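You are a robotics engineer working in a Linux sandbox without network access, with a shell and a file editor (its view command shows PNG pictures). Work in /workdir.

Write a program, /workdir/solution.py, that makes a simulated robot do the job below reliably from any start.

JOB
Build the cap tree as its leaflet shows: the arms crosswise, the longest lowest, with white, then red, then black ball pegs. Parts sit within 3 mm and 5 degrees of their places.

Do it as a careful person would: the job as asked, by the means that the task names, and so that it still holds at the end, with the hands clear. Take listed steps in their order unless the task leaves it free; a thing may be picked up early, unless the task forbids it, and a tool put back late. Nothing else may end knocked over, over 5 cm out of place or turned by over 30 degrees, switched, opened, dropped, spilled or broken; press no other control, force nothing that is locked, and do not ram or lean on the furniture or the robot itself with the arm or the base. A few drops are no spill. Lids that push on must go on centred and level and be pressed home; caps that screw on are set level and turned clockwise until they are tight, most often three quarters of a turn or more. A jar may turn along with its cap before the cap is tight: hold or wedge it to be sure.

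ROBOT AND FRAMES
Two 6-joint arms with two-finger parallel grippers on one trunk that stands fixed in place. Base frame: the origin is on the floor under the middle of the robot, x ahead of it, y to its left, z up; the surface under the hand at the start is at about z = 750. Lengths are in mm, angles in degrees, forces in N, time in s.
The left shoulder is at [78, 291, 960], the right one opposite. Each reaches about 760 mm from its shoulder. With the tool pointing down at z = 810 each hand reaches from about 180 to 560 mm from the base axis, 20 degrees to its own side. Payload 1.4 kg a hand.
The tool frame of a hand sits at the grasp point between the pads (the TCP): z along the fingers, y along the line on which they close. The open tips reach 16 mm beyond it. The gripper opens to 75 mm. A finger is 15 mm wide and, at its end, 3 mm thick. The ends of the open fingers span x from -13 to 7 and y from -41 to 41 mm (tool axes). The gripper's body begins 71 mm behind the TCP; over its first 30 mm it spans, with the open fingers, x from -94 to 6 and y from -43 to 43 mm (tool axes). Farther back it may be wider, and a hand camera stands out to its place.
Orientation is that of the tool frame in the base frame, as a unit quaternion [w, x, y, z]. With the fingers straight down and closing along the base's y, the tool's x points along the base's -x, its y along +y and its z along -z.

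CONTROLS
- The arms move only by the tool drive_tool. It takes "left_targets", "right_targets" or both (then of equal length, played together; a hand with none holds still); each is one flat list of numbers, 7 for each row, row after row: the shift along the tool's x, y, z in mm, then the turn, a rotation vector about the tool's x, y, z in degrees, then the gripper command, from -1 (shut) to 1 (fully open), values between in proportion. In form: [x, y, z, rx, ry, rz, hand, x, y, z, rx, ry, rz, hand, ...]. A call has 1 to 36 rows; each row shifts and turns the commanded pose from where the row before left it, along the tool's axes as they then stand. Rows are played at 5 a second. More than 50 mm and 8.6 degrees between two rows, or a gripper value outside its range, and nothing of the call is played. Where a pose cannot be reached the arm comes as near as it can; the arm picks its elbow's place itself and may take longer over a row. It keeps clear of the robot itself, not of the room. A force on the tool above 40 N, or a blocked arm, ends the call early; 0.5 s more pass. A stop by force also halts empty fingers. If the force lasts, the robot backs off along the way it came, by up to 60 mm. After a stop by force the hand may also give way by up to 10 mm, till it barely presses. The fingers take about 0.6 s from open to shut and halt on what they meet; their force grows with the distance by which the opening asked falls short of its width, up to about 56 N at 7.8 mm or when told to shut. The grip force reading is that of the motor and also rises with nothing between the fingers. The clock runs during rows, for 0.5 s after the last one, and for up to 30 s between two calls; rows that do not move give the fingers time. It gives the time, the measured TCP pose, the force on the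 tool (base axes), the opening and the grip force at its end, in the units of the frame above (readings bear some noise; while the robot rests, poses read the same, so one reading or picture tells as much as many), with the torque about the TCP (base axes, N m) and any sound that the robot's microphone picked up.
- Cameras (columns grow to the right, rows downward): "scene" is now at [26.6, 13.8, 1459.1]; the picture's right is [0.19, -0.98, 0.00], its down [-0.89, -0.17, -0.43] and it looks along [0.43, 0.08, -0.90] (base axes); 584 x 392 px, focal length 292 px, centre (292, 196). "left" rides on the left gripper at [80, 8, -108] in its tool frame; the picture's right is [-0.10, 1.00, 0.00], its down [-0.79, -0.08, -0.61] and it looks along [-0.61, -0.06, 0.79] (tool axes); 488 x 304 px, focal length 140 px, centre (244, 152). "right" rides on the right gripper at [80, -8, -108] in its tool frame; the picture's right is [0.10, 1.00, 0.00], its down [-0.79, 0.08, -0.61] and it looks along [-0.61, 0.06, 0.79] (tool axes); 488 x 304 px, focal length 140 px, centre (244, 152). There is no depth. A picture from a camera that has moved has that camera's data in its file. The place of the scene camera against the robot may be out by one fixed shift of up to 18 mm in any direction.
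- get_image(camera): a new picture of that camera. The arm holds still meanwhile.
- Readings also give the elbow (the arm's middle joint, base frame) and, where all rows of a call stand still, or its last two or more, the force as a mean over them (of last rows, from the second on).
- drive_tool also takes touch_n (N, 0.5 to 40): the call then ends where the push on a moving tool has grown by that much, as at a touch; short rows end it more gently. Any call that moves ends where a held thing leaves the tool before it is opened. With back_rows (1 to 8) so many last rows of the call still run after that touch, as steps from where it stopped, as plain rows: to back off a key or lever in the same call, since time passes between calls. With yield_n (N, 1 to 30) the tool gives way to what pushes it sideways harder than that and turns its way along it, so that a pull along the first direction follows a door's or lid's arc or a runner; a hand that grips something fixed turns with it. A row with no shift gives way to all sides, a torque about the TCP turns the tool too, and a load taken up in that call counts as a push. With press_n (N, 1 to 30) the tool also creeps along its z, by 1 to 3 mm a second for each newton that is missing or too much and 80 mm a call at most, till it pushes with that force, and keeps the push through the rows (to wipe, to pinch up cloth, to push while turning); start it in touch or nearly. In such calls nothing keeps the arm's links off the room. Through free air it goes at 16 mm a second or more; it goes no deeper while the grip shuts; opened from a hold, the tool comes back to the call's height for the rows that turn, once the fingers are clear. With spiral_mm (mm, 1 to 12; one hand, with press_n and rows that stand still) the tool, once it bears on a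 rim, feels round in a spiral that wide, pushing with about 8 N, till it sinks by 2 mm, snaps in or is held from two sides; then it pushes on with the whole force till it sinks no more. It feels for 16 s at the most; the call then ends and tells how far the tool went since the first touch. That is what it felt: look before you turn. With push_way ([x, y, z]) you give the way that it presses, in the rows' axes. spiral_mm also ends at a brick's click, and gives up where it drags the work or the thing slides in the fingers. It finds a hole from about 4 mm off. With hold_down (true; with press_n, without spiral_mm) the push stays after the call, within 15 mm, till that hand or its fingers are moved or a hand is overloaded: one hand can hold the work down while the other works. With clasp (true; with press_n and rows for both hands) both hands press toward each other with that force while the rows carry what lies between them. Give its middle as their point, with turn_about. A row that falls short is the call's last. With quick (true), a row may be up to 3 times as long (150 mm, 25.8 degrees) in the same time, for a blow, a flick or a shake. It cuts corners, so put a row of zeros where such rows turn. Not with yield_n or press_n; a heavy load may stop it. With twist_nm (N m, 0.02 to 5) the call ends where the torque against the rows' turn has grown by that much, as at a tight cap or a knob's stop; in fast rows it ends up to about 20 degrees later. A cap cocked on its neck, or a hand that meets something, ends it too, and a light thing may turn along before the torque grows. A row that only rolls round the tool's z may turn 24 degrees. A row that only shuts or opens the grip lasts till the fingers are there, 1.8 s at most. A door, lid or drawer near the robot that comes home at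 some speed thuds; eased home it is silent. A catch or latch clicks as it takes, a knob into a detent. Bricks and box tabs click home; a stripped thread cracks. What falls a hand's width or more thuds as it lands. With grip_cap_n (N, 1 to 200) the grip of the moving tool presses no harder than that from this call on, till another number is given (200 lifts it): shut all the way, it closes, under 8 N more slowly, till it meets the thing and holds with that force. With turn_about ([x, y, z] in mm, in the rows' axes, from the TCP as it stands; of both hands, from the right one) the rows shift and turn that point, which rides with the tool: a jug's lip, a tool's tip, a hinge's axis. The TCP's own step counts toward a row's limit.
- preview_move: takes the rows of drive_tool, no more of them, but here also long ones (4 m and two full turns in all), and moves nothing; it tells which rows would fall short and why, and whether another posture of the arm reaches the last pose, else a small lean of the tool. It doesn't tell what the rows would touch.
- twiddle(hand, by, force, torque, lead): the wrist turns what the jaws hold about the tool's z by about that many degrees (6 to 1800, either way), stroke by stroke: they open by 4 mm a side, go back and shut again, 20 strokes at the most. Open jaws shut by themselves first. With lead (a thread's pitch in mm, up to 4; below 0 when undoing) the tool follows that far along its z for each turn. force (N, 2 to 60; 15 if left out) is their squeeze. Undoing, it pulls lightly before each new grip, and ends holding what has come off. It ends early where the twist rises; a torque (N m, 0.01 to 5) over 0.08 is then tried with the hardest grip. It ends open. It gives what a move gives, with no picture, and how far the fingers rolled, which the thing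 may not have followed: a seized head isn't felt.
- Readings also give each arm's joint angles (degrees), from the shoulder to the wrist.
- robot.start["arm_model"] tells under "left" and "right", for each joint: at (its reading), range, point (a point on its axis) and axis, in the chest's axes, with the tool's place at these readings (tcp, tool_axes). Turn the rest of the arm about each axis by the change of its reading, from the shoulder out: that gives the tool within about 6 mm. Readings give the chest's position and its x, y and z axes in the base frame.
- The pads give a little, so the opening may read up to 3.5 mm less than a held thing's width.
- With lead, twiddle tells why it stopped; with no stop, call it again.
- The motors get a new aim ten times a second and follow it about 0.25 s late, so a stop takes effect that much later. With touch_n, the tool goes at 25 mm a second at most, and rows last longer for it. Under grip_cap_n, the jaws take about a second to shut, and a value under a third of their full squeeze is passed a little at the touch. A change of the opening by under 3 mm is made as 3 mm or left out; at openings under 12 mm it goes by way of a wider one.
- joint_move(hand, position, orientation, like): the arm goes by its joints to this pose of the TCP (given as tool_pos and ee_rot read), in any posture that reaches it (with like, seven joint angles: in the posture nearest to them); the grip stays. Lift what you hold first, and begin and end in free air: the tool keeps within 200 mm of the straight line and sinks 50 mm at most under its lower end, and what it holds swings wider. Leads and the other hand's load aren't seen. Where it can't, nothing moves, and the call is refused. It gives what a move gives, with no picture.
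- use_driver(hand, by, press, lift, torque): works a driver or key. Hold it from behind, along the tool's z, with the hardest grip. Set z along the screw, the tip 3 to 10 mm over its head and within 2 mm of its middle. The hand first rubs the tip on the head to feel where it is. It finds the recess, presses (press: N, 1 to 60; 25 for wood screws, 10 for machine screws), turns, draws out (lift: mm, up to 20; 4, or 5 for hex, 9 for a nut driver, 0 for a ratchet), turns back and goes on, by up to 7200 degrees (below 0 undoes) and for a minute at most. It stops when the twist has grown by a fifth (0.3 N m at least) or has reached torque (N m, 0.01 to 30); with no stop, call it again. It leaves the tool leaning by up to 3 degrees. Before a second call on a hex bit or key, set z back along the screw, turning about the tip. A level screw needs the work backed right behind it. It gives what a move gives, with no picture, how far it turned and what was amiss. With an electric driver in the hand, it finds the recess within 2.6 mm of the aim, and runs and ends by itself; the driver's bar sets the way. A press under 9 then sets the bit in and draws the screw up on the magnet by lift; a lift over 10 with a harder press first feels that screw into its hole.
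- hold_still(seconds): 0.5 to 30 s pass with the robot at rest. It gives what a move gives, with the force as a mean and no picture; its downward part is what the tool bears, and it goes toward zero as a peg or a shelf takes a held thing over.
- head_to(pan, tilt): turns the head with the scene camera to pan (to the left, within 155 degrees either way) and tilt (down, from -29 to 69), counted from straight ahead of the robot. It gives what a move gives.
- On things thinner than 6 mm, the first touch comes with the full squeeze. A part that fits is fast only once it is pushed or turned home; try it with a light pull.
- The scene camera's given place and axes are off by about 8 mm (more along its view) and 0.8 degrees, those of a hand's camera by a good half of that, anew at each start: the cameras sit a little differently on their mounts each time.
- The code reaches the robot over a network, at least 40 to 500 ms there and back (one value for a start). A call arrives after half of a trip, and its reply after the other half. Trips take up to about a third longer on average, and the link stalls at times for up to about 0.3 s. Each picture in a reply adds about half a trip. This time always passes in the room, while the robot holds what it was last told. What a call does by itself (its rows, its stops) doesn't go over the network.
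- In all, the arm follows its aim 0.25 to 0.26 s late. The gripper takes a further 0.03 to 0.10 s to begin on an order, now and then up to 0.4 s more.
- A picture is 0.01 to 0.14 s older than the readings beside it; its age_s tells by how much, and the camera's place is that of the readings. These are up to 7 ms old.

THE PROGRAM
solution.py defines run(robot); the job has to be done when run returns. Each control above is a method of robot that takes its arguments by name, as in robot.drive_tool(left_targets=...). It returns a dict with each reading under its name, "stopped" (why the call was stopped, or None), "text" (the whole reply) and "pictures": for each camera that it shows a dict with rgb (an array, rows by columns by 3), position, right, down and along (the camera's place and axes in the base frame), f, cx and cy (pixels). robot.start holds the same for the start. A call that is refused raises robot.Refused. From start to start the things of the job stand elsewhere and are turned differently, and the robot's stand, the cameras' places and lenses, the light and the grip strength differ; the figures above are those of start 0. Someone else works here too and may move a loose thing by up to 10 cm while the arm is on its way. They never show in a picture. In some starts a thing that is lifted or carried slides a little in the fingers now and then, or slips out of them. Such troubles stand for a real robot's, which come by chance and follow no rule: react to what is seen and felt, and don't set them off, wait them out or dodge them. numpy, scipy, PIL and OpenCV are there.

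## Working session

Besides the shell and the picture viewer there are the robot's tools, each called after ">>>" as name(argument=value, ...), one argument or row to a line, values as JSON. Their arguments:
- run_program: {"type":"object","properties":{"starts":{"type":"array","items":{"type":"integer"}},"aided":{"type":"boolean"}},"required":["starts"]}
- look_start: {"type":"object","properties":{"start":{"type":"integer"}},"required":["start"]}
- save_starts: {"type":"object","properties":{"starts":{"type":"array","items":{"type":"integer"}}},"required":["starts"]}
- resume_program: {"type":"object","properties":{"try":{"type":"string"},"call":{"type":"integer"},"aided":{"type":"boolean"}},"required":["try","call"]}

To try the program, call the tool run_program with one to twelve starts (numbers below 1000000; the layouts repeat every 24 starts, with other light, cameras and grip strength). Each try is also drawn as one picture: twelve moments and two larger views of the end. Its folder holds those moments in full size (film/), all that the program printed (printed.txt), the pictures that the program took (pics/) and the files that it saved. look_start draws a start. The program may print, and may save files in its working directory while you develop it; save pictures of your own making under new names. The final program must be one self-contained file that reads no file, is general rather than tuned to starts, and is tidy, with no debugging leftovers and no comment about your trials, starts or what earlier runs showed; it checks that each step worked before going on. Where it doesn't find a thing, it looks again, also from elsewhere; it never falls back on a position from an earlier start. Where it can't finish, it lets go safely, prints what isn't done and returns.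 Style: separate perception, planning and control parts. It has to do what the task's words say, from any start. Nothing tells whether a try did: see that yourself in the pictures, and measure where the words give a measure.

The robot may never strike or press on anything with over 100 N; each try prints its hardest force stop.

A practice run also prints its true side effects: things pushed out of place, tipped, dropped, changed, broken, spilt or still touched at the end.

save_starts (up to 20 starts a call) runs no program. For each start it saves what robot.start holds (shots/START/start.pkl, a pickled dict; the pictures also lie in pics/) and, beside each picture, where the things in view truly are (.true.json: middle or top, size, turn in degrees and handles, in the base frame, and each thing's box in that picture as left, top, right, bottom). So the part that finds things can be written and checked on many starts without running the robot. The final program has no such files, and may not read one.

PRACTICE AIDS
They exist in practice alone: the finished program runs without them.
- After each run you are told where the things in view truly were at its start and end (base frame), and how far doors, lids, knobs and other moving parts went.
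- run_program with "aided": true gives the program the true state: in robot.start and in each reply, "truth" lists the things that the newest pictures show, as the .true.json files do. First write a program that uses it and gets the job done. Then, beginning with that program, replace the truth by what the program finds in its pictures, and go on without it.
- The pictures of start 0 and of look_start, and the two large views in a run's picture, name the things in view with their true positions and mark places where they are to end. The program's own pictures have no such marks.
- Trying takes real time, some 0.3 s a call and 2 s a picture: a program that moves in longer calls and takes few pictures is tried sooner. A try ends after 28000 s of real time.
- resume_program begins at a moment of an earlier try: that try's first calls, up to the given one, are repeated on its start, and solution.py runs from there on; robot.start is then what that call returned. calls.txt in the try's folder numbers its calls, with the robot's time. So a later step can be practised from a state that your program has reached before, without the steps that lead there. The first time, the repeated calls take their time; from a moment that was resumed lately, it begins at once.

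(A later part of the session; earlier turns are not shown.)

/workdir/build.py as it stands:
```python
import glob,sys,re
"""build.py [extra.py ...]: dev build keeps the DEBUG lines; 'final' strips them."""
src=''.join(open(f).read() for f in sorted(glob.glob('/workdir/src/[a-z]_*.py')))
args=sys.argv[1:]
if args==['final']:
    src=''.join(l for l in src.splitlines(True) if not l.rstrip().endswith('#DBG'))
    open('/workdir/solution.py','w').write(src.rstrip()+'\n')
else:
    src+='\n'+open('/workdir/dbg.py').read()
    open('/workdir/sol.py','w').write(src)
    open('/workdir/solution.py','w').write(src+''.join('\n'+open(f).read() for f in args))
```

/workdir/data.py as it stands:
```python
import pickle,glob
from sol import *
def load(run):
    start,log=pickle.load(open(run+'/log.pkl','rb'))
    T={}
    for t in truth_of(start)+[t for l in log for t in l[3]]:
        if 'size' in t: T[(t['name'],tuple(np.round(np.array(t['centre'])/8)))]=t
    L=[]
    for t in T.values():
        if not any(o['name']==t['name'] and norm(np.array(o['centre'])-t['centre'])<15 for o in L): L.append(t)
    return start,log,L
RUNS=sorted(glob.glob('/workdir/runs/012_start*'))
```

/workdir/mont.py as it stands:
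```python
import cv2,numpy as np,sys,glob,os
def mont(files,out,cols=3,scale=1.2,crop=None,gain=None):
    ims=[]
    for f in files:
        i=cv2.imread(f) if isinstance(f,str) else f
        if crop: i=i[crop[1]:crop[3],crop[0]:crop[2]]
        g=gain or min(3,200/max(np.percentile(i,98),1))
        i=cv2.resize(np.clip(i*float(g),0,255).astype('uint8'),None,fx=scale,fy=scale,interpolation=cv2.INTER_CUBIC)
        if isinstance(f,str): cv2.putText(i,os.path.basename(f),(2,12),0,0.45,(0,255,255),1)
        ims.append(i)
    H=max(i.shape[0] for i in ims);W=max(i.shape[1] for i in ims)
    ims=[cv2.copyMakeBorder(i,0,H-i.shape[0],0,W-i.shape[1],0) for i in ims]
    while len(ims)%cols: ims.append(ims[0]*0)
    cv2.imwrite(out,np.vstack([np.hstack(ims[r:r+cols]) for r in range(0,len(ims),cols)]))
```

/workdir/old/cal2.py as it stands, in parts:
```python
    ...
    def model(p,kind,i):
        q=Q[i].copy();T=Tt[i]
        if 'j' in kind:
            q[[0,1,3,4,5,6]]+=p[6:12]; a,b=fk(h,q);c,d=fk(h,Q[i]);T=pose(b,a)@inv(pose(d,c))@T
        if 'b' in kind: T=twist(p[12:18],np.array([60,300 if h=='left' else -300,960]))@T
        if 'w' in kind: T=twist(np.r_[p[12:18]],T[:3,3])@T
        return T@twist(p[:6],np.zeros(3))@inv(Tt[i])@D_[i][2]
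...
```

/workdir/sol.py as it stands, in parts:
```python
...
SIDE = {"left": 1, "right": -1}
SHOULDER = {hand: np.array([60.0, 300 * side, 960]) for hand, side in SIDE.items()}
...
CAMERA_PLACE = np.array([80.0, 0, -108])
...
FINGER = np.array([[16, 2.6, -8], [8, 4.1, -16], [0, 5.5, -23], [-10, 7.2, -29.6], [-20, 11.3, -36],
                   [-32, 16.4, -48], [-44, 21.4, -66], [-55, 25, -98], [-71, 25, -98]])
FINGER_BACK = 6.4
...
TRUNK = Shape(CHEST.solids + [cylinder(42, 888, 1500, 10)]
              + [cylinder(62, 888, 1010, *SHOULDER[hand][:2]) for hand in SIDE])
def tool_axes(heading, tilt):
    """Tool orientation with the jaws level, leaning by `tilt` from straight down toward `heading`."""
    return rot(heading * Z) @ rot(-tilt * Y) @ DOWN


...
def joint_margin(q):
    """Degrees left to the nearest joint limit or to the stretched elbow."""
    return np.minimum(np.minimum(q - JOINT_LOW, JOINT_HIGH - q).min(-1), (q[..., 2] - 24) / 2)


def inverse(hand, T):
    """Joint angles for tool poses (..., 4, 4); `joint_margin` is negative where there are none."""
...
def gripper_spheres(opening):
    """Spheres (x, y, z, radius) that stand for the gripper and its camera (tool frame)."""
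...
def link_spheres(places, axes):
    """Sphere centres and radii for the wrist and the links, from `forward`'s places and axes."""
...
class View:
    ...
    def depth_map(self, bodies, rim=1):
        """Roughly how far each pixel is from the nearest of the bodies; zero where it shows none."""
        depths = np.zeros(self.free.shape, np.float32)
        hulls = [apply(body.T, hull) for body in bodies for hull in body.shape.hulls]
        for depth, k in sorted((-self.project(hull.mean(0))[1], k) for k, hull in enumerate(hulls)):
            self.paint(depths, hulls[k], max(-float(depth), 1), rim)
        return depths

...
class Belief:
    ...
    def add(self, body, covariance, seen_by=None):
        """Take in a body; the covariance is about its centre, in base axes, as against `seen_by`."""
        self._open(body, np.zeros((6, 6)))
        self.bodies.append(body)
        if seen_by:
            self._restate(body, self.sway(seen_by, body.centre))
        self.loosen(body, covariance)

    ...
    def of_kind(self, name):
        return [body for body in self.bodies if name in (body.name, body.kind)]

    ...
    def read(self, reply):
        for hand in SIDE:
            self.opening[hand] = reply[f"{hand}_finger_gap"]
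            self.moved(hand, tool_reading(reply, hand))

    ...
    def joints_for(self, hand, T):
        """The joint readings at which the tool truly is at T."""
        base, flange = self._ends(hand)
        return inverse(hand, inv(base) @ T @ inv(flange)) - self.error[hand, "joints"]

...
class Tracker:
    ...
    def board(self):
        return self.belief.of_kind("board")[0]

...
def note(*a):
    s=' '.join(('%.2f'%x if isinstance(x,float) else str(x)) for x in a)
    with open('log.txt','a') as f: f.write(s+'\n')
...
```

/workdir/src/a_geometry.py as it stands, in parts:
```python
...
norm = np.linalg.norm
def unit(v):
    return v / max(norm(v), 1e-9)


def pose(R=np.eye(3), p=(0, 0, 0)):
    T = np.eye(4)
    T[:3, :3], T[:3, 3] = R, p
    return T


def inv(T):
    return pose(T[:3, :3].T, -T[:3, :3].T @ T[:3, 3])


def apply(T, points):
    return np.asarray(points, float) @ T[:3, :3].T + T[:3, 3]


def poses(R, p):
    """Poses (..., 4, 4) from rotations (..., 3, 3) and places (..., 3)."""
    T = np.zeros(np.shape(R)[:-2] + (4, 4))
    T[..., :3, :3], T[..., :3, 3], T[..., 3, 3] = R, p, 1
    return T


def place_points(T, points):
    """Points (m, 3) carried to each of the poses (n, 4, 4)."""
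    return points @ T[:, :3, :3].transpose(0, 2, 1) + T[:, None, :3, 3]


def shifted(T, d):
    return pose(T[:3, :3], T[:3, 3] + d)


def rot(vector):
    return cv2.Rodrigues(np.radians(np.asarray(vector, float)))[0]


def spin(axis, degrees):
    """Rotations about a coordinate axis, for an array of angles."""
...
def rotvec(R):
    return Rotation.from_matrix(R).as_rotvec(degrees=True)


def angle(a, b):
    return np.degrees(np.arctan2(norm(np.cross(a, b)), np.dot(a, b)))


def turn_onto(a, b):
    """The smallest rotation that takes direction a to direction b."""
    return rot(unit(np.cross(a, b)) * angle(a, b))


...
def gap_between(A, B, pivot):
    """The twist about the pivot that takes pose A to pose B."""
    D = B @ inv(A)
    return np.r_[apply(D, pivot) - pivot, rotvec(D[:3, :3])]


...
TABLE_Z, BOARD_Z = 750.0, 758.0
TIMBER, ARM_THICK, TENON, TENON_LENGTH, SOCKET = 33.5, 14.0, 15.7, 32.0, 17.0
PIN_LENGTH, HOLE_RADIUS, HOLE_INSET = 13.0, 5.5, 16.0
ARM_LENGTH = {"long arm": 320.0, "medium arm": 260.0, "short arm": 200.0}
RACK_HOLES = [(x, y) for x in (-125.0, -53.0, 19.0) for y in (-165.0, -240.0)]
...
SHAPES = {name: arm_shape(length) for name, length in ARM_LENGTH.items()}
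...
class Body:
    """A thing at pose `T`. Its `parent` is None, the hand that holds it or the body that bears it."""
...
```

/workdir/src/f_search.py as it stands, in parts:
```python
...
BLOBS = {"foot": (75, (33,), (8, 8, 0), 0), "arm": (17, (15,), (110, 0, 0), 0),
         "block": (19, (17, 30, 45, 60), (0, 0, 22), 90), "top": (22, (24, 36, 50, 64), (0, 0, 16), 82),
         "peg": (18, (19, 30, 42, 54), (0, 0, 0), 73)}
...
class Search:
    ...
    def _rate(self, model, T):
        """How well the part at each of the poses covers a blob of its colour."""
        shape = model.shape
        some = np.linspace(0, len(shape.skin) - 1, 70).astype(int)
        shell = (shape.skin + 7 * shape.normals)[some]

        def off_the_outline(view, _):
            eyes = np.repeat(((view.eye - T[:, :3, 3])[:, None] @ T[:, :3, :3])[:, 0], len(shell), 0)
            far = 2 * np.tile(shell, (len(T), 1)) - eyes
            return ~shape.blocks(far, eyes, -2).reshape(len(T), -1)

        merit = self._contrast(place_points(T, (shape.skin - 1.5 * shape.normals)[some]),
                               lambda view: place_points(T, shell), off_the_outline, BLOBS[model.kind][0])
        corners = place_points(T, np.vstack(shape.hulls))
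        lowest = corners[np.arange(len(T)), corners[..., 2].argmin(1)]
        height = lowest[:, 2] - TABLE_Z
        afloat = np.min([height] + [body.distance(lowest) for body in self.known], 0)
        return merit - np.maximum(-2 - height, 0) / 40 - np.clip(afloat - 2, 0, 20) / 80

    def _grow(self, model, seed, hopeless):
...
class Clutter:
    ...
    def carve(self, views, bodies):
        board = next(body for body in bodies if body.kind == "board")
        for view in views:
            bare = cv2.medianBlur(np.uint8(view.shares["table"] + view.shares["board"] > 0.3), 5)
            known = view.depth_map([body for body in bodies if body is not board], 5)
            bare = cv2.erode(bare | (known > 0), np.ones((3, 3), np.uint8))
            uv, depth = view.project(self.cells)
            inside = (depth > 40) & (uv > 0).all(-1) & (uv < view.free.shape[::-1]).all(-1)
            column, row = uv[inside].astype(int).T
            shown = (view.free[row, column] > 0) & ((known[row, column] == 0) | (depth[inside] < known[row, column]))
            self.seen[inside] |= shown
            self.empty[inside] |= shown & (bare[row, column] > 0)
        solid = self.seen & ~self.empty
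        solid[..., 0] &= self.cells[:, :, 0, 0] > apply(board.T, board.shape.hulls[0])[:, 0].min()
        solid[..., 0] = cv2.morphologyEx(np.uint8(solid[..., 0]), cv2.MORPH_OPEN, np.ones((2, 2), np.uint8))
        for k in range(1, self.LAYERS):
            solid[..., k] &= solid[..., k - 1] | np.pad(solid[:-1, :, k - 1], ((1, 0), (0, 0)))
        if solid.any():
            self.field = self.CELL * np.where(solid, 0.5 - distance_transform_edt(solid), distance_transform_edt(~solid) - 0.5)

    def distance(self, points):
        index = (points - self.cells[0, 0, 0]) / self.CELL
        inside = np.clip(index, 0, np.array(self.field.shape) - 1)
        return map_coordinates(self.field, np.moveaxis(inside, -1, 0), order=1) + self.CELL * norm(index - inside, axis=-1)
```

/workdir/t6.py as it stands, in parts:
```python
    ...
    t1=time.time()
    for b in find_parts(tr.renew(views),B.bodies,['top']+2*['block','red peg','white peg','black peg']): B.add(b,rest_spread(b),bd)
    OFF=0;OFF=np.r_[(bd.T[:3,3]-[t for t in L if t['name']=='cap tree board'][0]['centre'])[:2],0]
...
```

View /workdir/v/a.png

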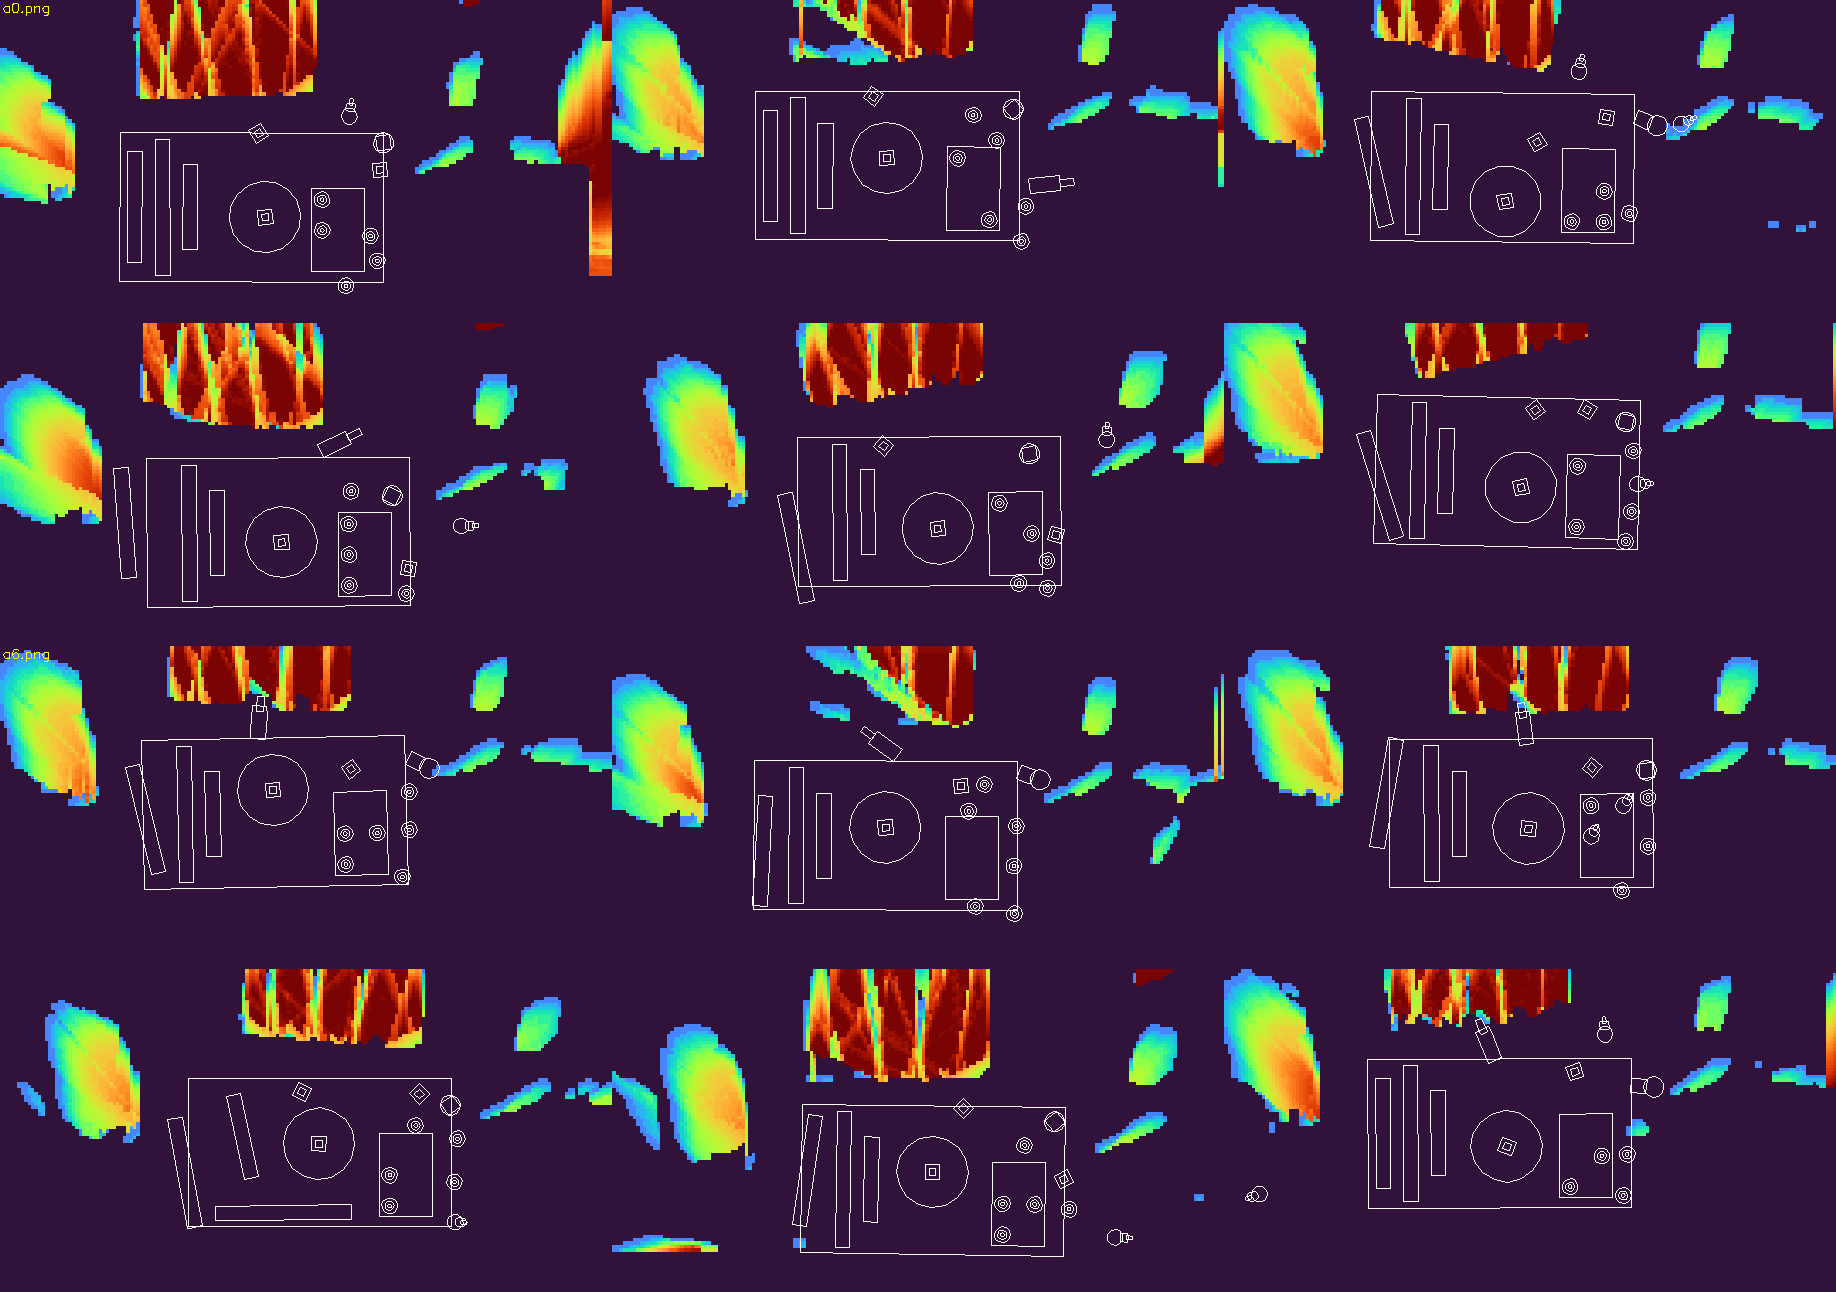

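```bash
cd /workdir && python3 - <<'E'
s=open('src/f_search.py').read()
s=s.replace('''            bare = cv2.medianBlur(np.uint8(view.shares["table"] + view.shares["board"] > 0.3), 5)
''','''            on_board = view.depth_map([board], 5) > 0
            bare = cv2.medianBlur(np.uint8(view.shares["table"] + on_board * (view.shares["board"] + 0.2) > 0.5), 5)
''')
s=s.replace('''        return merit - np.maximum(-2 - height, 0) / 40 - np.clip(afloat - 2, 0, 20) / 80
''','''        leaning = (T[:, 2, 2] < 0.98) & (np.abs(T[:, 2, 2] - np.cos(np.radians(BLOBS[model.kind][3]))) > 0.17)
        return merit - np.maximum(-2 - height, 0) / 40 - np.clip(afloat - 2, 0, 20) / 80 - 0.05 * leaning
''')
open('src/f_search.py','w').write(s)
E
cat > src/g_room.py <<'E'

# =============================================================================
# Planning: free room and paths through it
# =============================================================================

JOINT_REACH = np.array([8.0, 8, 7, 4, 3.5, 3])
FAR = 60.0
PARKED = {hand: inverse(hand, pose(tool_axes(-20 * side, 20), [250, 440 * side, 1000])) for hand, side in SIDE.items()}


def other(hand):
    return "right" if hand == "left" else "left"


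class Room:
    """The room as one hand finds it: among these bodies, with an opening and perhaps a load.

    The other arm is taken to be at the joint angles `beside`, or else parked.
    """

    def __init__(self, belief, clutter, bodies, hand, opening, load=None, beside=None):
        self.belief, self.clutter, self.hand, self.load = belief, clutter, hand, load
        self.board = next(body for body in bodies if body.kind == "board")
        self.bodies = [body for body in bodies if body is not self.board]
        spheres = gripper_spheres(opening)
        self.points, self.radii = spheres[:, :3], spheres[:, 3] + np.clip(-spheres[:, 2] / 14, 0, 6)
        T, places, axes = belief.arm(other(hand), PARKED[other(hand)] if beside is None else beside)
        centres, radii = link_spheres(places, axes)
        self.neighbour = np.vstack([centres, apply(T, [[-44, 0, -110], [-25, 0, -35], [70, 0, -118]])])
        self.neighbour_radii = np.r_[radii, 75, 70, 40] + 10

    def gaps(self, points, radii):
        """Room around spheres. The flat ground may come closer, and clutter, being a guess, yields."""
        flat, solid = points.reshape(-1, 3), np.full(points.size // 3, FAR + np.max(radii))
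        for body in self.bodies:
            near = np.flatnonzero(((flat - body.centre) ** 2).sum(1) < (body.shape.radius + 30 + np.max(radii)) ** 2)
            if len(near):
                solid[near] = np.minimum(solid[near], body.distance(flat[near]))
        solid = solid.reshape(points.shape[:-1]) - radii
        ground = np.minimum(points[..., 2] - TABLE_Z, self.board.distance(points)) - radii
        guess = self.clutter.distance(points) - radii
        return np.min([solid, 4 * solid, ground + 6, 4 * ground, np.maximum(guess, guess / 3 + 2)], 0)

    def from_robot(self, points, radii):
        apart = norm(points[..., None, :] - self.neighbour, axis=-1) - self.neighbour_radii
        return np.minimum(apart.min(-1), TRUNK.distance(points) - 4) - radii

    def clearance(self, q):
        """The least room (mm) around arm, gripper and load, for each row of joint angles."""
        T, places, axes = self.belief.arm(self.hand, q)
        centres, radii = link_spheres(places, axes)
        gripper = place_points(T, self.points)
        parts = [self.gaps(gripper, self.radii), self.from_robot(gripper[:, ::2], self.radii[::2]),
                 self.gaps(centres, radii + 8), self.from_robot(centres[:, :7], radii[:7])]
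        if self.load:
            shape, held = self.load
            links = (centres - T[:, None, :3, 3]) @ T[:, :3, :3]
            skin = place_points(T @ held, shape.skin[::2])
            parts += [shape.distance(apply(inv(held), links)) - radii + 15, self.gaps(skin, 3), self.from_robot(skin[:, ::2], 3)]
        return np.where(joint_margin(q) > 1, np.min([part.min(1) for part in parts], 0), -FAR)

    def route(self, start, goal, want=22.0):
        """Joint angles along a free way between two postures, or None."""
        ends = np.array([start, goal])
        at_ends = np.minimum(self.clearance(ends) - 2, want)

        def need(q):
            away = norm((q[:, None] - ends) * JOINT_REACH, axis=-1)
            return np.minimum((at_ends + np.maximum(away - 10, 0) / 10).min(1), want)

        def stretch(a, b):
            return np.linspace(a, b, int(norm((b - a) * JOINT_REACH) / 14) + 2)

        def is_free(a, b):
            q = stretch(a, b)
            return all((self.clearance(part) >= need(part)).all() for part in (q[::5], q))

        if is_free(start, goal):
            return stretch(start, goal)
        nodes = self._waypoints(ends)
        nodes = np.vstack([ends, nodes[self.clearance(nodes) >= need(nodes)]])
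        cost, free = norm((nodes[:, None] - nodes) * JOINT_REACH, axis=-1) ** 1.2 + 30, set()
        for _ in range(700):
            before = dijkstra(cost, indices=0, return_predecessors=True)[1]
            if before[1] < 0:
                break
            way = [1]
            while way[-1]:
                way.append(before[way[-1]])
            for a, b in zip(way, way[1:]):
                if (a, b) not in free and not is_free(nodes[a], nodes[b]):
                    cost[a, b] = cost[b, a] = 0
                    break
                free.add((a, b))
            else:
                return np.vstack([stretch(nodes[b], nodes[a]) for a, b in zip(way, way[1:])][::-1])
        return None

    def _waypoints(self, ends):
        """Postures up and back from both ends, and scattered between them."""
        rng, backed = np.random.default_rng(len(self.bodies)), []
        for T in self.belief.arm(self.hand, ends)[0]:
            inward = unit((SHOULDER[self.hand] - T[:3, 3]) * [1, 1, 0])
            backed += [shifted(T, up * Z + back * way) for up in (0, 50, 110, 190) for back in (0, 60, 140)
                       for way in (-T[:3, 2], inward)]
        backed = np.unique(np.vstack([ends, self.belief.joints_for(self.hand, np.array(backed))]), axis=0)
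        backed = backed[joint_margin(backed) > 2]
        a, b = backed[rng.integers(len(backed), size=(2, 160))]
        mixed = a + rng.random((160, 1)) * (b - a) + rng.normal(size=(160, 6)) * 14 + [0, -10, 0, 0, 0, 0]
        return np.vstack([backed, mixed])

    def vantage(self, point, distance, start, avoid=()):
        """Postures from which the hand's camera sees the point, best first; not from the `avoid` places."""
        R = np.array([tool_axes(heading, tilt) @ rot(lean * X) for heading in range(0, 360, 15)
                      for tilt in (-25, -10, 5, 20, 35, 50, 65) for lean in (-25, 0, 25)])
        sight = R @ unit(np.array([-0.25, 0, 1]))
        eyes = point - distance * sight
        q = self.belief.joints_for(self.hand, poses(R, eyes - R @ CAMERA_PLACE))
        good = np.flatnonzero((joint_margin(q) > 6) & (sight[:, 2] < -0.3))
        q, sight = q[good], sight[good]
        if not len(q):
            return q
        beam = point - np.arange(50, distance, 15.0)[:, None] * sight[:, None]
        cost = norm((q - start) * JOINT_REACH, axis=1) / 400 + 2 * (self.gaps(beam, 8).min(1) < 0) + 2 * (sight[:, 2] + 0.75) ** 2
        for eye in avoid:
            cost += 3 * np.maximum(sight @ unit(point - eye) - 0.6, 0) ** 2 / 0.16
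        q = q[np.argsort(cost)[:120]]
        return q[self.clearance(q) > 20]

E
cat > src/h_plans.py <<'E'

# =============================================================================
# Planning: the tree, and how each part gets to its place
# =============================================================================

LEVELS = [("long arm", "white peg", "block"), ("medium arm", "red peg", "block"), ("short arm", "black peg", "top")]
PART_NAMES = ["foot"] + [name for arm, peg, cap in LEVELS for name in (arm, cap, peg, peg)]
# For each kind: its width in the grip, the turns about its axis that leave it the same, how deep
# it goes into its seat, and the tool's tilt against it that shows the hand's camera both.
WIDTH = {"arm": TIMBER, "block": TIMBER, "top": 47.4, "peg": 37.4}
SYMMETRY = {"arm": 2, "block": 4, "top": 4, "peg": 24}
DEPTH = {"arm": TENON_LENGTH, "block": TENON_LENGTH - ARM_THICK, "top": TENON_LENGTH - ARM_THICK, "peg": PIN_LENGTH}
BEST_TILT = {"arm": 20, "block": 33, "top": 33, "peg": 28}
JAW_ROOM, STANDOFF, HOVER, DETOUR_COST, HOPELESS = 18.0, 55.0, 20.0, 4.0, 40.0


def turns(count):
    return poses(spin(2, np.arange(count) * 360 / count), 0)


def retreat(R):
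    """The direction in which the open hand comes and goes, for tool orientations (..., 3, 3)."""
    way = Z - 2 * R[..., 2]
    return way / norm(way, axis=-1, keepdims=True)


def list_grips(kind):
    """Tool poses in the part's frame, the cost of each as a hold, and its cost as a view of the seat."""
    grips = []
    if kind == "arm":
        for tilt, x in product(range(-20, 41, 5), (0, -28, 28)):
            R = tool_axes(0, tilt)
            tip = min((R @ [edge, 0, FINGER[0, 0]])[2] for edge in (FINGER_BACK, FINGER[0, 2]))
            grips.append((pose(R, [x, 0, 2.5 - tip]), abs(x) / 20))
    else:
        heights = {"block": (50, 38), "top": (52,), "peg": (42,)}[kind]
        leans = {"block": (0,), "top": (0, -20, 20), "peg": (0, -15, 15, -30, 30)}[kind]
        for heading, tilt, lean, z, back in product(range(0, 90, 15 if kind == "top" else 90), range(-60, 111, 10),
                                                    leans, heights, (0, 5)):
            R = tool_axes(heading, tilt) @ rot(lean * X)
            grips.append((pose(R, z * Z + R @ [1.5, 0, -back]), back / 10 + (heights[0] - z) / 40 + (lean / 40) ** 2))
    G = np.array([grip for grip, _ in grips])
    askew = np.degrees(np.arccos(np.clip(G[:, 2, :3] @ tool_axes(0, BEST_TILT[kind])[2], -1, 1)))
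    return G, np.array([cost for _, cost in grips]), (askew / 25) ** 2


GRIPS = {kind: list_grips(kind) for kind in WIDTH}


class Place:
    """Where a part can be set: at pose `local` on a support, `depth` mm deep, or on the ground."""

    def __init__(self, name, support, local, depth=0.0):
        self.name, self.support, self.local, self.depth, self.part = name, support, local, depth, None

    @property
    def T(self):
        return self.support.T @ self.local

    def offset(self, body):
        """The twist from the place to the body, for the nearest of the body's equal poses."""
        gaps = [gap_between(T, body.T, T[:3, 3]) for T in self.T @ turns(SYMMETRY[body.kind])]
        gap = min(gaps, key=lambda g: norm(g[3:]))
        if body.kind == "peg":
            gap[3:] = rotvec(turn_onto(self.T[:3, 2], body.axis))
        return gap


def tree_places(foot, heading):
    """The tree's places in the leaflet's order; each with the number of the place that bears it."""
    places, post = [], None
    for level, (arm, peg, cap) in enumerate(LEVELS):
        T = pose(rot((heading + 90 * level) * Z), (90 + 86 * level) * Z)
        reach, k = ARM_LENGTH[arm] / 2 - HOLE_INSET, len(places)
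        places += [(arm, T, post), (cap, T @ pose(p=ARM_THICK * Z), post)]
        places += [(peg, T @ pose(p=[end * reach, 0, ARM_THICK - PIN_LENGTH]), k) for end in (1, -1)]
        post = k + 1
    return [(Place(name, foot, T, DEPTH[name.split()[-1]]), bearer) for name, T, bearer in places]


class Move:
    """One hand takes the body at `grip` and sets it at `place`, turned there by `turn` (own frame)."""

    def __init__(self, cost, body=None, hand=None, grip=None, place=None, turn=None):
        self.cost, self.body, self.hand, self.grip, self.place, self.turn = cost, body, hand, grip, place, turn


class Planner:
    """Chooses hands and grips among these bodies."""

    def __init__(self, belief, clutter, bodies):
        self.belief, self.clutter, self.bodies = belief, clutter, bodies
        self.board = next(body for body in bodies if body.kind == "board")

    def _stations(self, T, grips, kind, rise):
        """Tool poses (grip, turn, station): at the part, backed off it, and risen with it."""
        at = (T @ turns(SYMMETRY[kind]))[None] @ grips[:, None]
        stations = np.repeat(at[:, :, None], 3, 2)
        stations[:, :, 1, :3, 3] += STANDOFF * retreat(at[..., :3, :3]) * (0.6 if T[2, 3] > 840 else 1)
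        stations[:, :, 2, 2, 3] += rise
        return stations

    def _reach(self, hand, T, kind, rise):
        """Joint angles at the stations, and a first cost (grip, turn) from reach and the ground alone."""
        stations = self._stations(T, GRIPS[kind][0], kind, rise)
        q = self.belief.joints_for(hand, stations)
        margin = joint_margin(q).min(-1)
        ground = TABLE_Z if self.board.distance(T[:3, 3]) > 25 else TABLE_Z - 2
        low = stations[:, :, 0, 2, :] @ np.array([[88, 0, -118, 1], [-90, 50, -77, 1], [-90, -50, -77, 1], [-44, 0, -165, 1]]).T
        possible = (margin > 3) & (low.min(-1) > ground + 22)
        return q, np.where(possible, (np.maximum(22 - margin, 0) / 12) ** 2, np.inf)

    @staticmethod
    def _best_turn(room, q, reach):
        """The cheapest turn and its cost, now with the room around the hand."""
        options = np.flatnonzero(np.isfinite(reach))
        clear = room.clearance(q[options].reshape(-1, 6)).reshape(len(options), -1)
        cost = reach[options] + (np.maximum(9 - clear.min(1), 0) / 4) ** 2 + np.maximum(25 - clear[:, 1], 0) / 30
        return cost.min(), options[cost.argmin()]

    def _legs(self, body, place):
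        """For each hand: the stations and first costs at both ends, and the grips' own costs."""
        _, hold, view = GRIPS[body.kind]
        for hand in SIDE:
            take = self._reach(hand, body.T, body.kind, 25)
            put = self._reach(hand, place.T, body.kind, place.depth + HOVER)
            yield hand, take, put, hold + view * (place.depth > 0)

    def estimate(self, body, place):
        return min((own + take[1].min(1) + put[1].min(1)).min() for _, take, put, own in self._legs(body, place))

    def direct(self, body, place, limit=HOPELESS, without=None):
        """The cheapest way to bring the body to the place in one grip."""
        best, rest = Move(limit), [b for b in self.bodies if b not in (body, without)]
        opening, placed = WIDTH[body.kind] + JAW_ROOM, Body(body.name, place.T)
        loose = [b for b in rest if b.parent is None and b.kind not in ("board", "foot")]
        if any(b.distance(apply(place.T, body.shape.skin)).min() < 3 for b in loose):
            return best
        for hand, take, put, own in sorted(self._legs(body, place), key=lambda leg: norm(SHOULDER[leg[0]] - body.centre)):
            rooms = [Room(self.belief, self.clutter, rest + [b], hand, opening) for b in (body, placed)]
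            first = own + take[1].min(1) + put[1].min(1)
            for j in np.argsort(first)[:90]:
                if first[j] >= best.cost - 0.2:
                    break
                cost, k = self._best_turn(rooms[0], take[0][j], take[1][j])
                if own[j] + cost + put[1][j].min() < best.cost:
                    more, m = self._best_turn(rooms[1], put[0][j], put[1][j])
                    if own[j] + cost + more < best.cost:
                        S = turns(SYMMETRY[body.kind])
                        best = Move(own[j] + cost + more, body, hand, S[k] @ GRIPS[body.kind][0][j], place, S[m] @ inv(S[k]))
        return best

    def stops(self, body):
        """Free places where the body can wait for another grip."""
        room = Room(self.belief, self.clutter, [b for b in self.bodies if b is not body], "left", 0)
        places = []
        if body.kind == "peg":
            holes = [Place(body.name, self.board, pose(p=[x, y, 10]), PIN_LENGTH) for x, y in RACK_HOLES]
            places += [p for p in holes if room.gaps(apply(p.T, [[0, 0, 42]]), 0)[0] > 34]
        spots = np.array(list(product(range(-125, 126, 25), range(-275, 276, 25), [60.0])))
        free = np.minimum(room.gaps(apply(self.board.T, spots), 50), 45) * (SHAPES["board"].distance(spots * [1, 1, 0.3]) > 9)
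        free *= SHAPES["board"].solids[1][2][1] + 55 < np.abs(spots[:, 1] - SHAPES["board"].solids[1][1][1])
        tilts = {"arm": (0,), "peg": (BLOBS["peg"][3],)}.get(body.kind, (0, BLOBS[body.kind][3]))
        for _ in range(4):
            spot = spots[np.argmax(free - np.abs(spots[:, 1]) / 50)]
            free[norm(spots - spot, axis=1) < 110] = 0
            for tilt, heading in product(tilts, range(0, 360, 45)):
                if tilt or heading < 360 / SYMMETRY[body.kind]:
                    R = rot(heading * Z) @ rot(tilt * Y)
                    lowest = (np.vstack(body.shape.hulls) @ R.T)[:, 2].min()
                    place = Place(body.name, self.board, pose(R, [*(spot - R @ body.shape.centre)[:2], 8 - lowest]))
                    skin = apply(place.T, body.shape.skin)
                    if min(b.distance(skin).min() for b in room.bodies) > 20 and self.board.distance(skin).min() > -1:
                        places.append(place)
        return places

    def bring(self, body, place):
        """The next move toward the place: all the way, or to a stop if that gives a better grip."""
        best = self.direct(body, place)
        if best.cost < DETOUR_COST + 1.5:
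            return best
        options = []
        for stop in self.stops(body):
            waiting = Body(body.name, stop.T)
            options.append((DETOUR_COST + self.estimate(body, stop) + self.estimate(waiting, place), stop, waiting))
        for estimate, stop, waiting in sorted(options, key=lambda option: option[0])[:10]:
            if estimate >= best.cost - 0.5:
                break
            second = self.direct(waiting, place, best.cost - DETOUR_COST, without=body)
            first = self.direct(body, stop, best.cost - DETOUR_COST - second.cost)
            if first.body and second.body:
                first.cost += DETOUR_COST + second.cost
                best = first
        return best

    def choose(self, places):
        """The best move that fills one of these places, which all take the same part."""
        parts = [b for b in self.bodies if b.name == places[0].name and b.parent is None]
        pairs = sorted(((self.estimate(b, p), b, p) for b in parts for p in places), key=lambda pair: pair[0])
        best = Move(HOPELESS)
        for estimate, body, place in pairs:
            if min(estimate, DETOUR_COST) < best.cost - 0.5:
                best = min(best, self.bring(body, place), key=lambda move: move.cost)
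        return best


def rehearse(belief, clutter, places):
    """The cost of filling the places one after the other, thought through on copies of the bodies."""
    bodies, total = [Body(body.name, body.T) for body in belief.bodies], 0.0
    for place in places:
        move = Planner(belief, clutter, bodies).choose([place])
        total += move.cost
        note("   rehearse", place.name, move.cost, move.hand, move.place is place, move.body and "tilt %d" % angle(move.grip[:3, 2], -Z))  #DBG
        if move.body:
            move.body.T, move.body.parent = place.T, place.support
    return total

E
python3 build.py; rm -f log.txt; export OMP_NUM_THREADS=1; (python3 t6.py 0 1 2 3 4 5 > o1.txt &  python3 t6.py 6 7 8 9 10 11 > o2.txt; wait); cat o1.txt o2.txt; cat > t7.py <<'E'
from data import *
import sys,time,sol
for n in sys.argv[1:]:
    B,C=pickle.load(open('v/state%s.pkl'%n,'rb'));foot=B.of_kind('foot')[0]
    for b in B.bodies: b.shape=Body(b.name,b.T).shape
    for hd in(0,90):
        out=[];sol.note=lambda *a:out.append('%s %.1f%s%s%s'%(a[1][:1]+a[1].split()[-1][0],a[2],(a[3] or '-')[0].upper(),'' if a[4] else '*',(a[5] or '')[5:]))
        t=time.time();c=rehearse(B,C,[p for p,_ in tree_places(foot,hd)])
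        print(n,'yaw%4d'%((np.degrees(np.arctan2(foot.T[1,0],foot.T[0,0]))+hd+90)%180-90),'%5.1f %2.0fs'%(c,time.time()-t),' | '.join(out),flush=True)
E
(python3 t7.py 24 26 28 29 34 36 > o1.txt &  python3 t7.py 38 39 41 43 44 46 > o2.txt; wait); cat o1.txt o2.txt
```

```text
24 14 3+6s minmerit 0.65 
26 14 2+8s minmerit 0.57 
28 14 3+6s minmerit 0.63 
29 14 2+7s minmerit 0.62 
34 14 3+6s minmerit 0.64 black peg [ 2.9 -8.3 -1.5] dy0 tilt 68/73 m0.64
36 14 2+8s minmerit 0.65 
38 14 3+9s minmerit 0.67 
39 14 3+8s minmerit 0.55 
41 14 2+7s minmerit 0.66 
43 14 3+6s minmerit 0.62 
44 14 2+6s minmerit 0.66 black peg [  5.5 -13.9  -6.8] dy0 tilt 54/0 m0.70
46 14 2+10s minmerit 0.56 black peg [-13.7  -0.4   0.8] dy0 tilt 80/73 m0.56
24 yaw -83  31.8 28s la 0.2L20 | bb 1.3L40 | wp 0.4R29 | wp 0.4L29 | ma 0.3L25 | bb 1.4R40 | rp 4.2L17 | rp 4.6R17 | sa 6.4L*10 | tt 0.9R50 | bp 5.4L*29 | bp 6.2R24
24 yaw   6  65.4 13s la 0.2L20 | bb 1.3R40 | wp 0.4L29 | wp 0.4R29 | ma 0.3L25 | bb 40.0-* | rp 2.5R59 | rp 4.0R17 | sa 3.1L35 | tt 0.9R50 | bp 1.9R50 | bp 10.5R41
26 yaw -87  98.3  2s la 3.9L29 | bb 2.5R59 | wp 0.4R29 | wp 2.9R59 | ma 0.5L29 | bb 40.0-* | rp 1.2L50 | rp 2.2R59 | sa 40.0-* | tt 2.4R61 | bp 1.2L50 | bp 1.2R50
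26 yaw   2  84.0  4s la 40.0-* | bb 1.6L50 | wp 1.2L50 | wp 0.4R29 | ma 1.4L40 | bb 2.5R59 | rp 0.4L29 | rp 1.2R50 | sa 24.1L40 | tt 2.4R61 | bp 1.2R50 | bp 7.8L56
28 yaw  11  32.7 11s la 0.3L20 | bb 1.3R40 | wp 0.4L29 | wp 0.4R29 | ma 0.3L25 | bb 1.4R40 | rp 0.4L29 | rp 5.5R24 | sa 6.2L*25 | tt 6.1R71 | bp 0.6R29 | bp 9.8R56
28 yaw -78  69.7 12s la 0.3L20 | bb 1.3L40 | wp 0.6L40 | wp 0.4R29 | ma 0.4L29 | bb 1.4R40 | rp 0.4L29 | rp 9.6R*20 | sa 40.0-* | tt 6.1R71 | bp 0.6R40 | bp 8.8R61
29 yaw -86 100.1  8s la 0.2L20 | bb 1.3R40 | wp 0.4R29 | wp 1.0R40 | ma 6.8L40 | bb 40.0-* | rp 0.6L29 | rp 4.2R14 | sa 40.0-* | tt 0.9R50 | bp 2.3R59 | bp 2.4R51
29 yaw   3  95.6  2s la 0.2L20 | bb 1.3R40 | wp 0.4L29 | wp 1.0R40 | ma 6.8L40 | bb 40.0-* | rp 0.6L29 | rp 1.7R51 | sa 40.0-* | tt 0.9R50 | bp 0.6R40 | bp 2.1R59
34 yaw   4  45.8  2s la 0.4L25 | bb 1.3L40 | wp 0.4R29 | wp 0.4R29 | ma 1.4L25 | bb 1.3R40 | rp 0.4R29 | rp 3.4R33 | sa 29.5L*0 | tt 0.5R40 | bp 2.4L49 | bp 4.5R48
34 yaw -85  57.6  3s la 0.4L25 | bb 1.3L40 | wp 0.4R29 | wp 2.0R24 | ma 2.2L25 | bb 1.3R40 | rp 0.6R40 | rp 2.9R14 | sa 40.0-* | tt 0.5R40 | bp 1.5L49 | bp 4.5R48
36 yaw  11 108.9 17s la 0.7L25 | bb 3.3R50 | wp 0.4R29 | wp 1.1L40 | ma 0.8L35 | bb 40.0-* | rp 0.5R29 | rp 14.0R31 | sa 40.0-* | tt 1.6R59 | bp 5.9R80 | bp 0.6R40
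36 yaw -78 106.1 12s la 0.7L25 | bb 2.4L59 | wp 0.4R29 | wp 0.4L29 | ma 0.9L35 | bb 40.0-* | rp 1.2L50 | rp 13.7R31 | sa 40.0-* | tt 1.6R59 | bp 2.3R59 | bp 2.6R61
38 yaw   2 111.0 14s la 0.4L29 | bb 6.5R*29 | wp 0.4R29 | wp 1.7L50 | ma 40.0-* | bb 40.0-* | rp 0.6R40 | rp 1.4L50 | sa 4.3L40 | tt 5.6R*40 | bp 8.8L64 | bp 1.2R50
38 yaw -87 133.4  5s la 1.0L35 | bb 40.0-* | wp 0.4R29 | wp 0.4L29 | ma 0.8L40 | bb 40.0-* | rp 2.0L59 | rp 0.6R40 | sa 40.0-* | tt 5.8R*29 | bp 0.9L40 | bp 1.6R50
39 yaw   3  59.8  1s la 0.2L20 | bb 1.4R40 | wp 0.6L40 | wp 0.4R29 | ma 0.6L35 | bb 40.0-* | rp 0.4L29 | rp 0.4R29 | sa 6.8L40 | tt 4.6R80 | bp 0.6L40 | bp 3.8L51
39 yaw -86  91.7  1s la 0.2L20 | bb 1.4R40 | wp 0.5L29 | wp 0.4R29 | ma 0.3L25 | bb 40.0-* | rp 0.4R29 | rp 2.0R51 | sa 40.0-* | tt 4.6R80 | bp 0.7R40 | bp 1.4L50
41 yaw  85 108.6  3s la 14.8L35 | bb 1.5R29 | wp 0.4R29 | wp 0.8R40 | ma 0.7L29 | bb 40.0-* | rp 1.2L50 | rp 1.6R42 | sa 40.0-* | tt 0.9R50 | bp 2.2R59 | bp 4.5R61
41 yaw  -4  71.6  2s la 14.8L35 | bb 1.5R29 | wp 0.8R40 | wp 0.4R29 | ma 1.1L35 | bb 40.0-* | rp 0.4L29 | rp 1.6R51 | sa 7.2L*5 | tt 0.9R50 | bp 0.6R40 | bp 2.3R59
43 yaw  88  87.8  2s la 0.3R25 | bb 1.3R40 | wp 0.4R29 | wp 0.6R40 | ma 1.1L40 | bb 40.0-* | rp 1.2R50 | rp 0.4R29 | sa 40.0-* | tt 0.9R49 | bp 1.2L50 | bp 0.6R40
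43 yaw  -1  92.7  3s la 0.3R20 | bb 1.3R40 | wp 1.1R40 | wp 0.4R29 | ma 1.9L40 | bb 40.0-* | rp 0.9R40 | rp 0.4R29 | sa 40.0-* | tt 0.9R49 | bp 0.6R40 | bp 5.0R59
44 yaw  88  64.9  3s la 5.9L29 | bb 1.3R40 | wp 0.4R29 | wp 0.4L29 | ma 0.6L35 | bb 7.6R40 | rp 0.6R40 | rp 4.7R64 | sa 40.0-* | tt 0.5R40 | bp 1.6L42 | bp 1.3R33
44 yaw  -1  63.7  2s la 5.9L29 | bb 1.3R40 | wp 0.6R40 | wp 0.4R29 | ma 0.6L35 | bb 36.8R50 | rp 0.6R40 | rp 4.7R64 | sa 10.2R35 | tt 0.5R40 | bp 0.4R29 | bp 1.8R42
46 yaw -20  81.2  5s la 1.9L25 | bb 1.3R40 | wp 0.4R29 | wp 1.1R40 | ma 6.5L*0 | bb 40.0-* | rp 0.4R29 | rp 8.4R*24 | sa 11.9L40 | tt 3.7R71 | bp 2.2R59 | bp 3.5R59
46 yaw  69 102.7  4s la 2.6L35 | bb 1.3R40 | wp 0.4R29 | wp 2.3R51 | ma 0.4L29 | bb 40.0-* | rp 1.2L50 | rp 6.0R24 | sa 40.0-* | tt 3.7R71 | bp 1.4L50 | bp 3.5R59
```

```bash
cd /workdir && cat > t8.py <<'E'
from sol import *
import json,glob
for s in range(24):
    t=[t for f in glob.glob(f'shots/{s}/pics/*.true.json') for t in json.load(open(f))['things'] if t['name']=='tree foot' and 'size' in t][0]
    o=[]
    for hd in (0,90):
        F=pose(rot((t['yaw']+hd)*Z),[*t['centre'][:2],758+262])
        r=[]
        for tilt in (30,40,45,50,55):
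            best=-99
            for h,k,x in product(SIDE,(0,180),(0,28,-28)):
                T=np.array([shifted(F@pose(rot(k*Z))@pose(tool_axes(0,tilt),[x,0,17]),dz*Z) for dz in(0,42)])
                best=max(best,joint_margin(inverse(h,T)).min())
            r.append(best)
        o.append('yaw%4d %s'%((t['yaw']+hd+90)%180-90,np.int32(r)))
    print(s,t['centre'][:2],*o)
E
python3 t8.py; python3 - <<'E'
import pickle
s=pickle.load(open('/workdir/shots/0/start.pkl','rb'))
for j in s['arm_model']['left']['joints'] if isinstance(s['arm_model']['left'],dict) and 'joints' in s['arm_model']['left'] else s['arm_model']['left']: print(j)
E
```

```text
0 [343.0, 88.0] yaw -86 [ 8 18 24 29 34] yaw   4 [12 24 30 34 38]
1 [476.0, 143.0] yaw  86 [-5 -5 -5 -5 -5] yaw  -4 [16 27 30 34 37]
2 [487.0, 66.0] yaw  89 [-5 -5 -5 -5  0] yaw  -1 [ 2 17 22 26 30]
3 [433.0, 41.0] yaw  -8 [11 23 27 31 34] yaw  82 [-5  6 13 18 22]
4 [386.0, 62.0] yaw -80 [ 7 20 25 29 33] yaw  10 [ 5 18 23 28 32]
5 [340.0, 63.0] yaw -89 [ 7 18 24 30 33] yaw   1 [11 23 30 33 37]
6 [485.0, 20.0] yaw -90 [-6 -5 -5 -5  4] yaw   0 [-5  9 15 20 25]
7 [486.0, 59.0] yaw -61 [-5 15 20 24 28] yaw  29 [-5  1 12 18 24]
8 [347.0, 15.0] yaw  77 [13 26 30 33 36] yaw -13 [13 26 32 35 38]
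9 [325.0, 141.0] yaw  -9 [19 32 38 42 45] yaw  81 [ 0 13 19 24 28]
10 [377.0, -58.0] yaw   3 [12 26 31 34 37] yaw -87 [ 0 14 19 23 27]
11 [401.0, 50.0] yaw -18 [17 29 33 36 39] yaw  72 [ 2 17 22 26 30]
12 [474.0, 23.0] yaw -80 [-5  1  9 15 19] yaw  10 [-5  7 14 20 24]
13 [404.0, 158.0] yaw -44 [18 32 37 40 43] yaw  46 [-5  0  8 16 21]
14 [519.0, 78.0] yaw -89 [-5 -5 -5 -5 -5] yaw   1 [-5 12 18 23 27]
15 [435.0, 70.0] yaw -90 [-5  0  8 15 19] yaw   0 [11 24 27 31 34]
16 [394.0, -12.0] yaw  89 [-1 12 18 23 26] yaw  -1 [ 4 18 23 27 30]
17 [432.0, 2.0] yaw  84 [-6 10 15 19 23] yaw  -6 [ 2 17 22 26 30]
18 [296.0, 96.0] yaw -82 [13 23 29 34 40] yaw   8 [10 19 23 28 33]
19 [435.0, -30.0] yaw -90 [-6  0  8 14 19] yaw   0 [ 4 19 23 27 30]
20 [389.0, -27.0] yaw -90 [ 0 12 18 23 26] yaw   0 [ 7 20 26 29 32]
21 [343.0, 12.0] yaw  75 [14 27 31 34 37] yaw -15 [14 27 32 35 38]
22 [435.0, 54.0] yaw -19 [16 26 30 34 37] yaw  71 [-5 10 17 22 26]
23 [363.0, 56.0] yaw -16 [18 31 35 38 41] yaw  74 [10 22 26 30 33]
at
range
point
axis
slides
tcp
tool_axes
```

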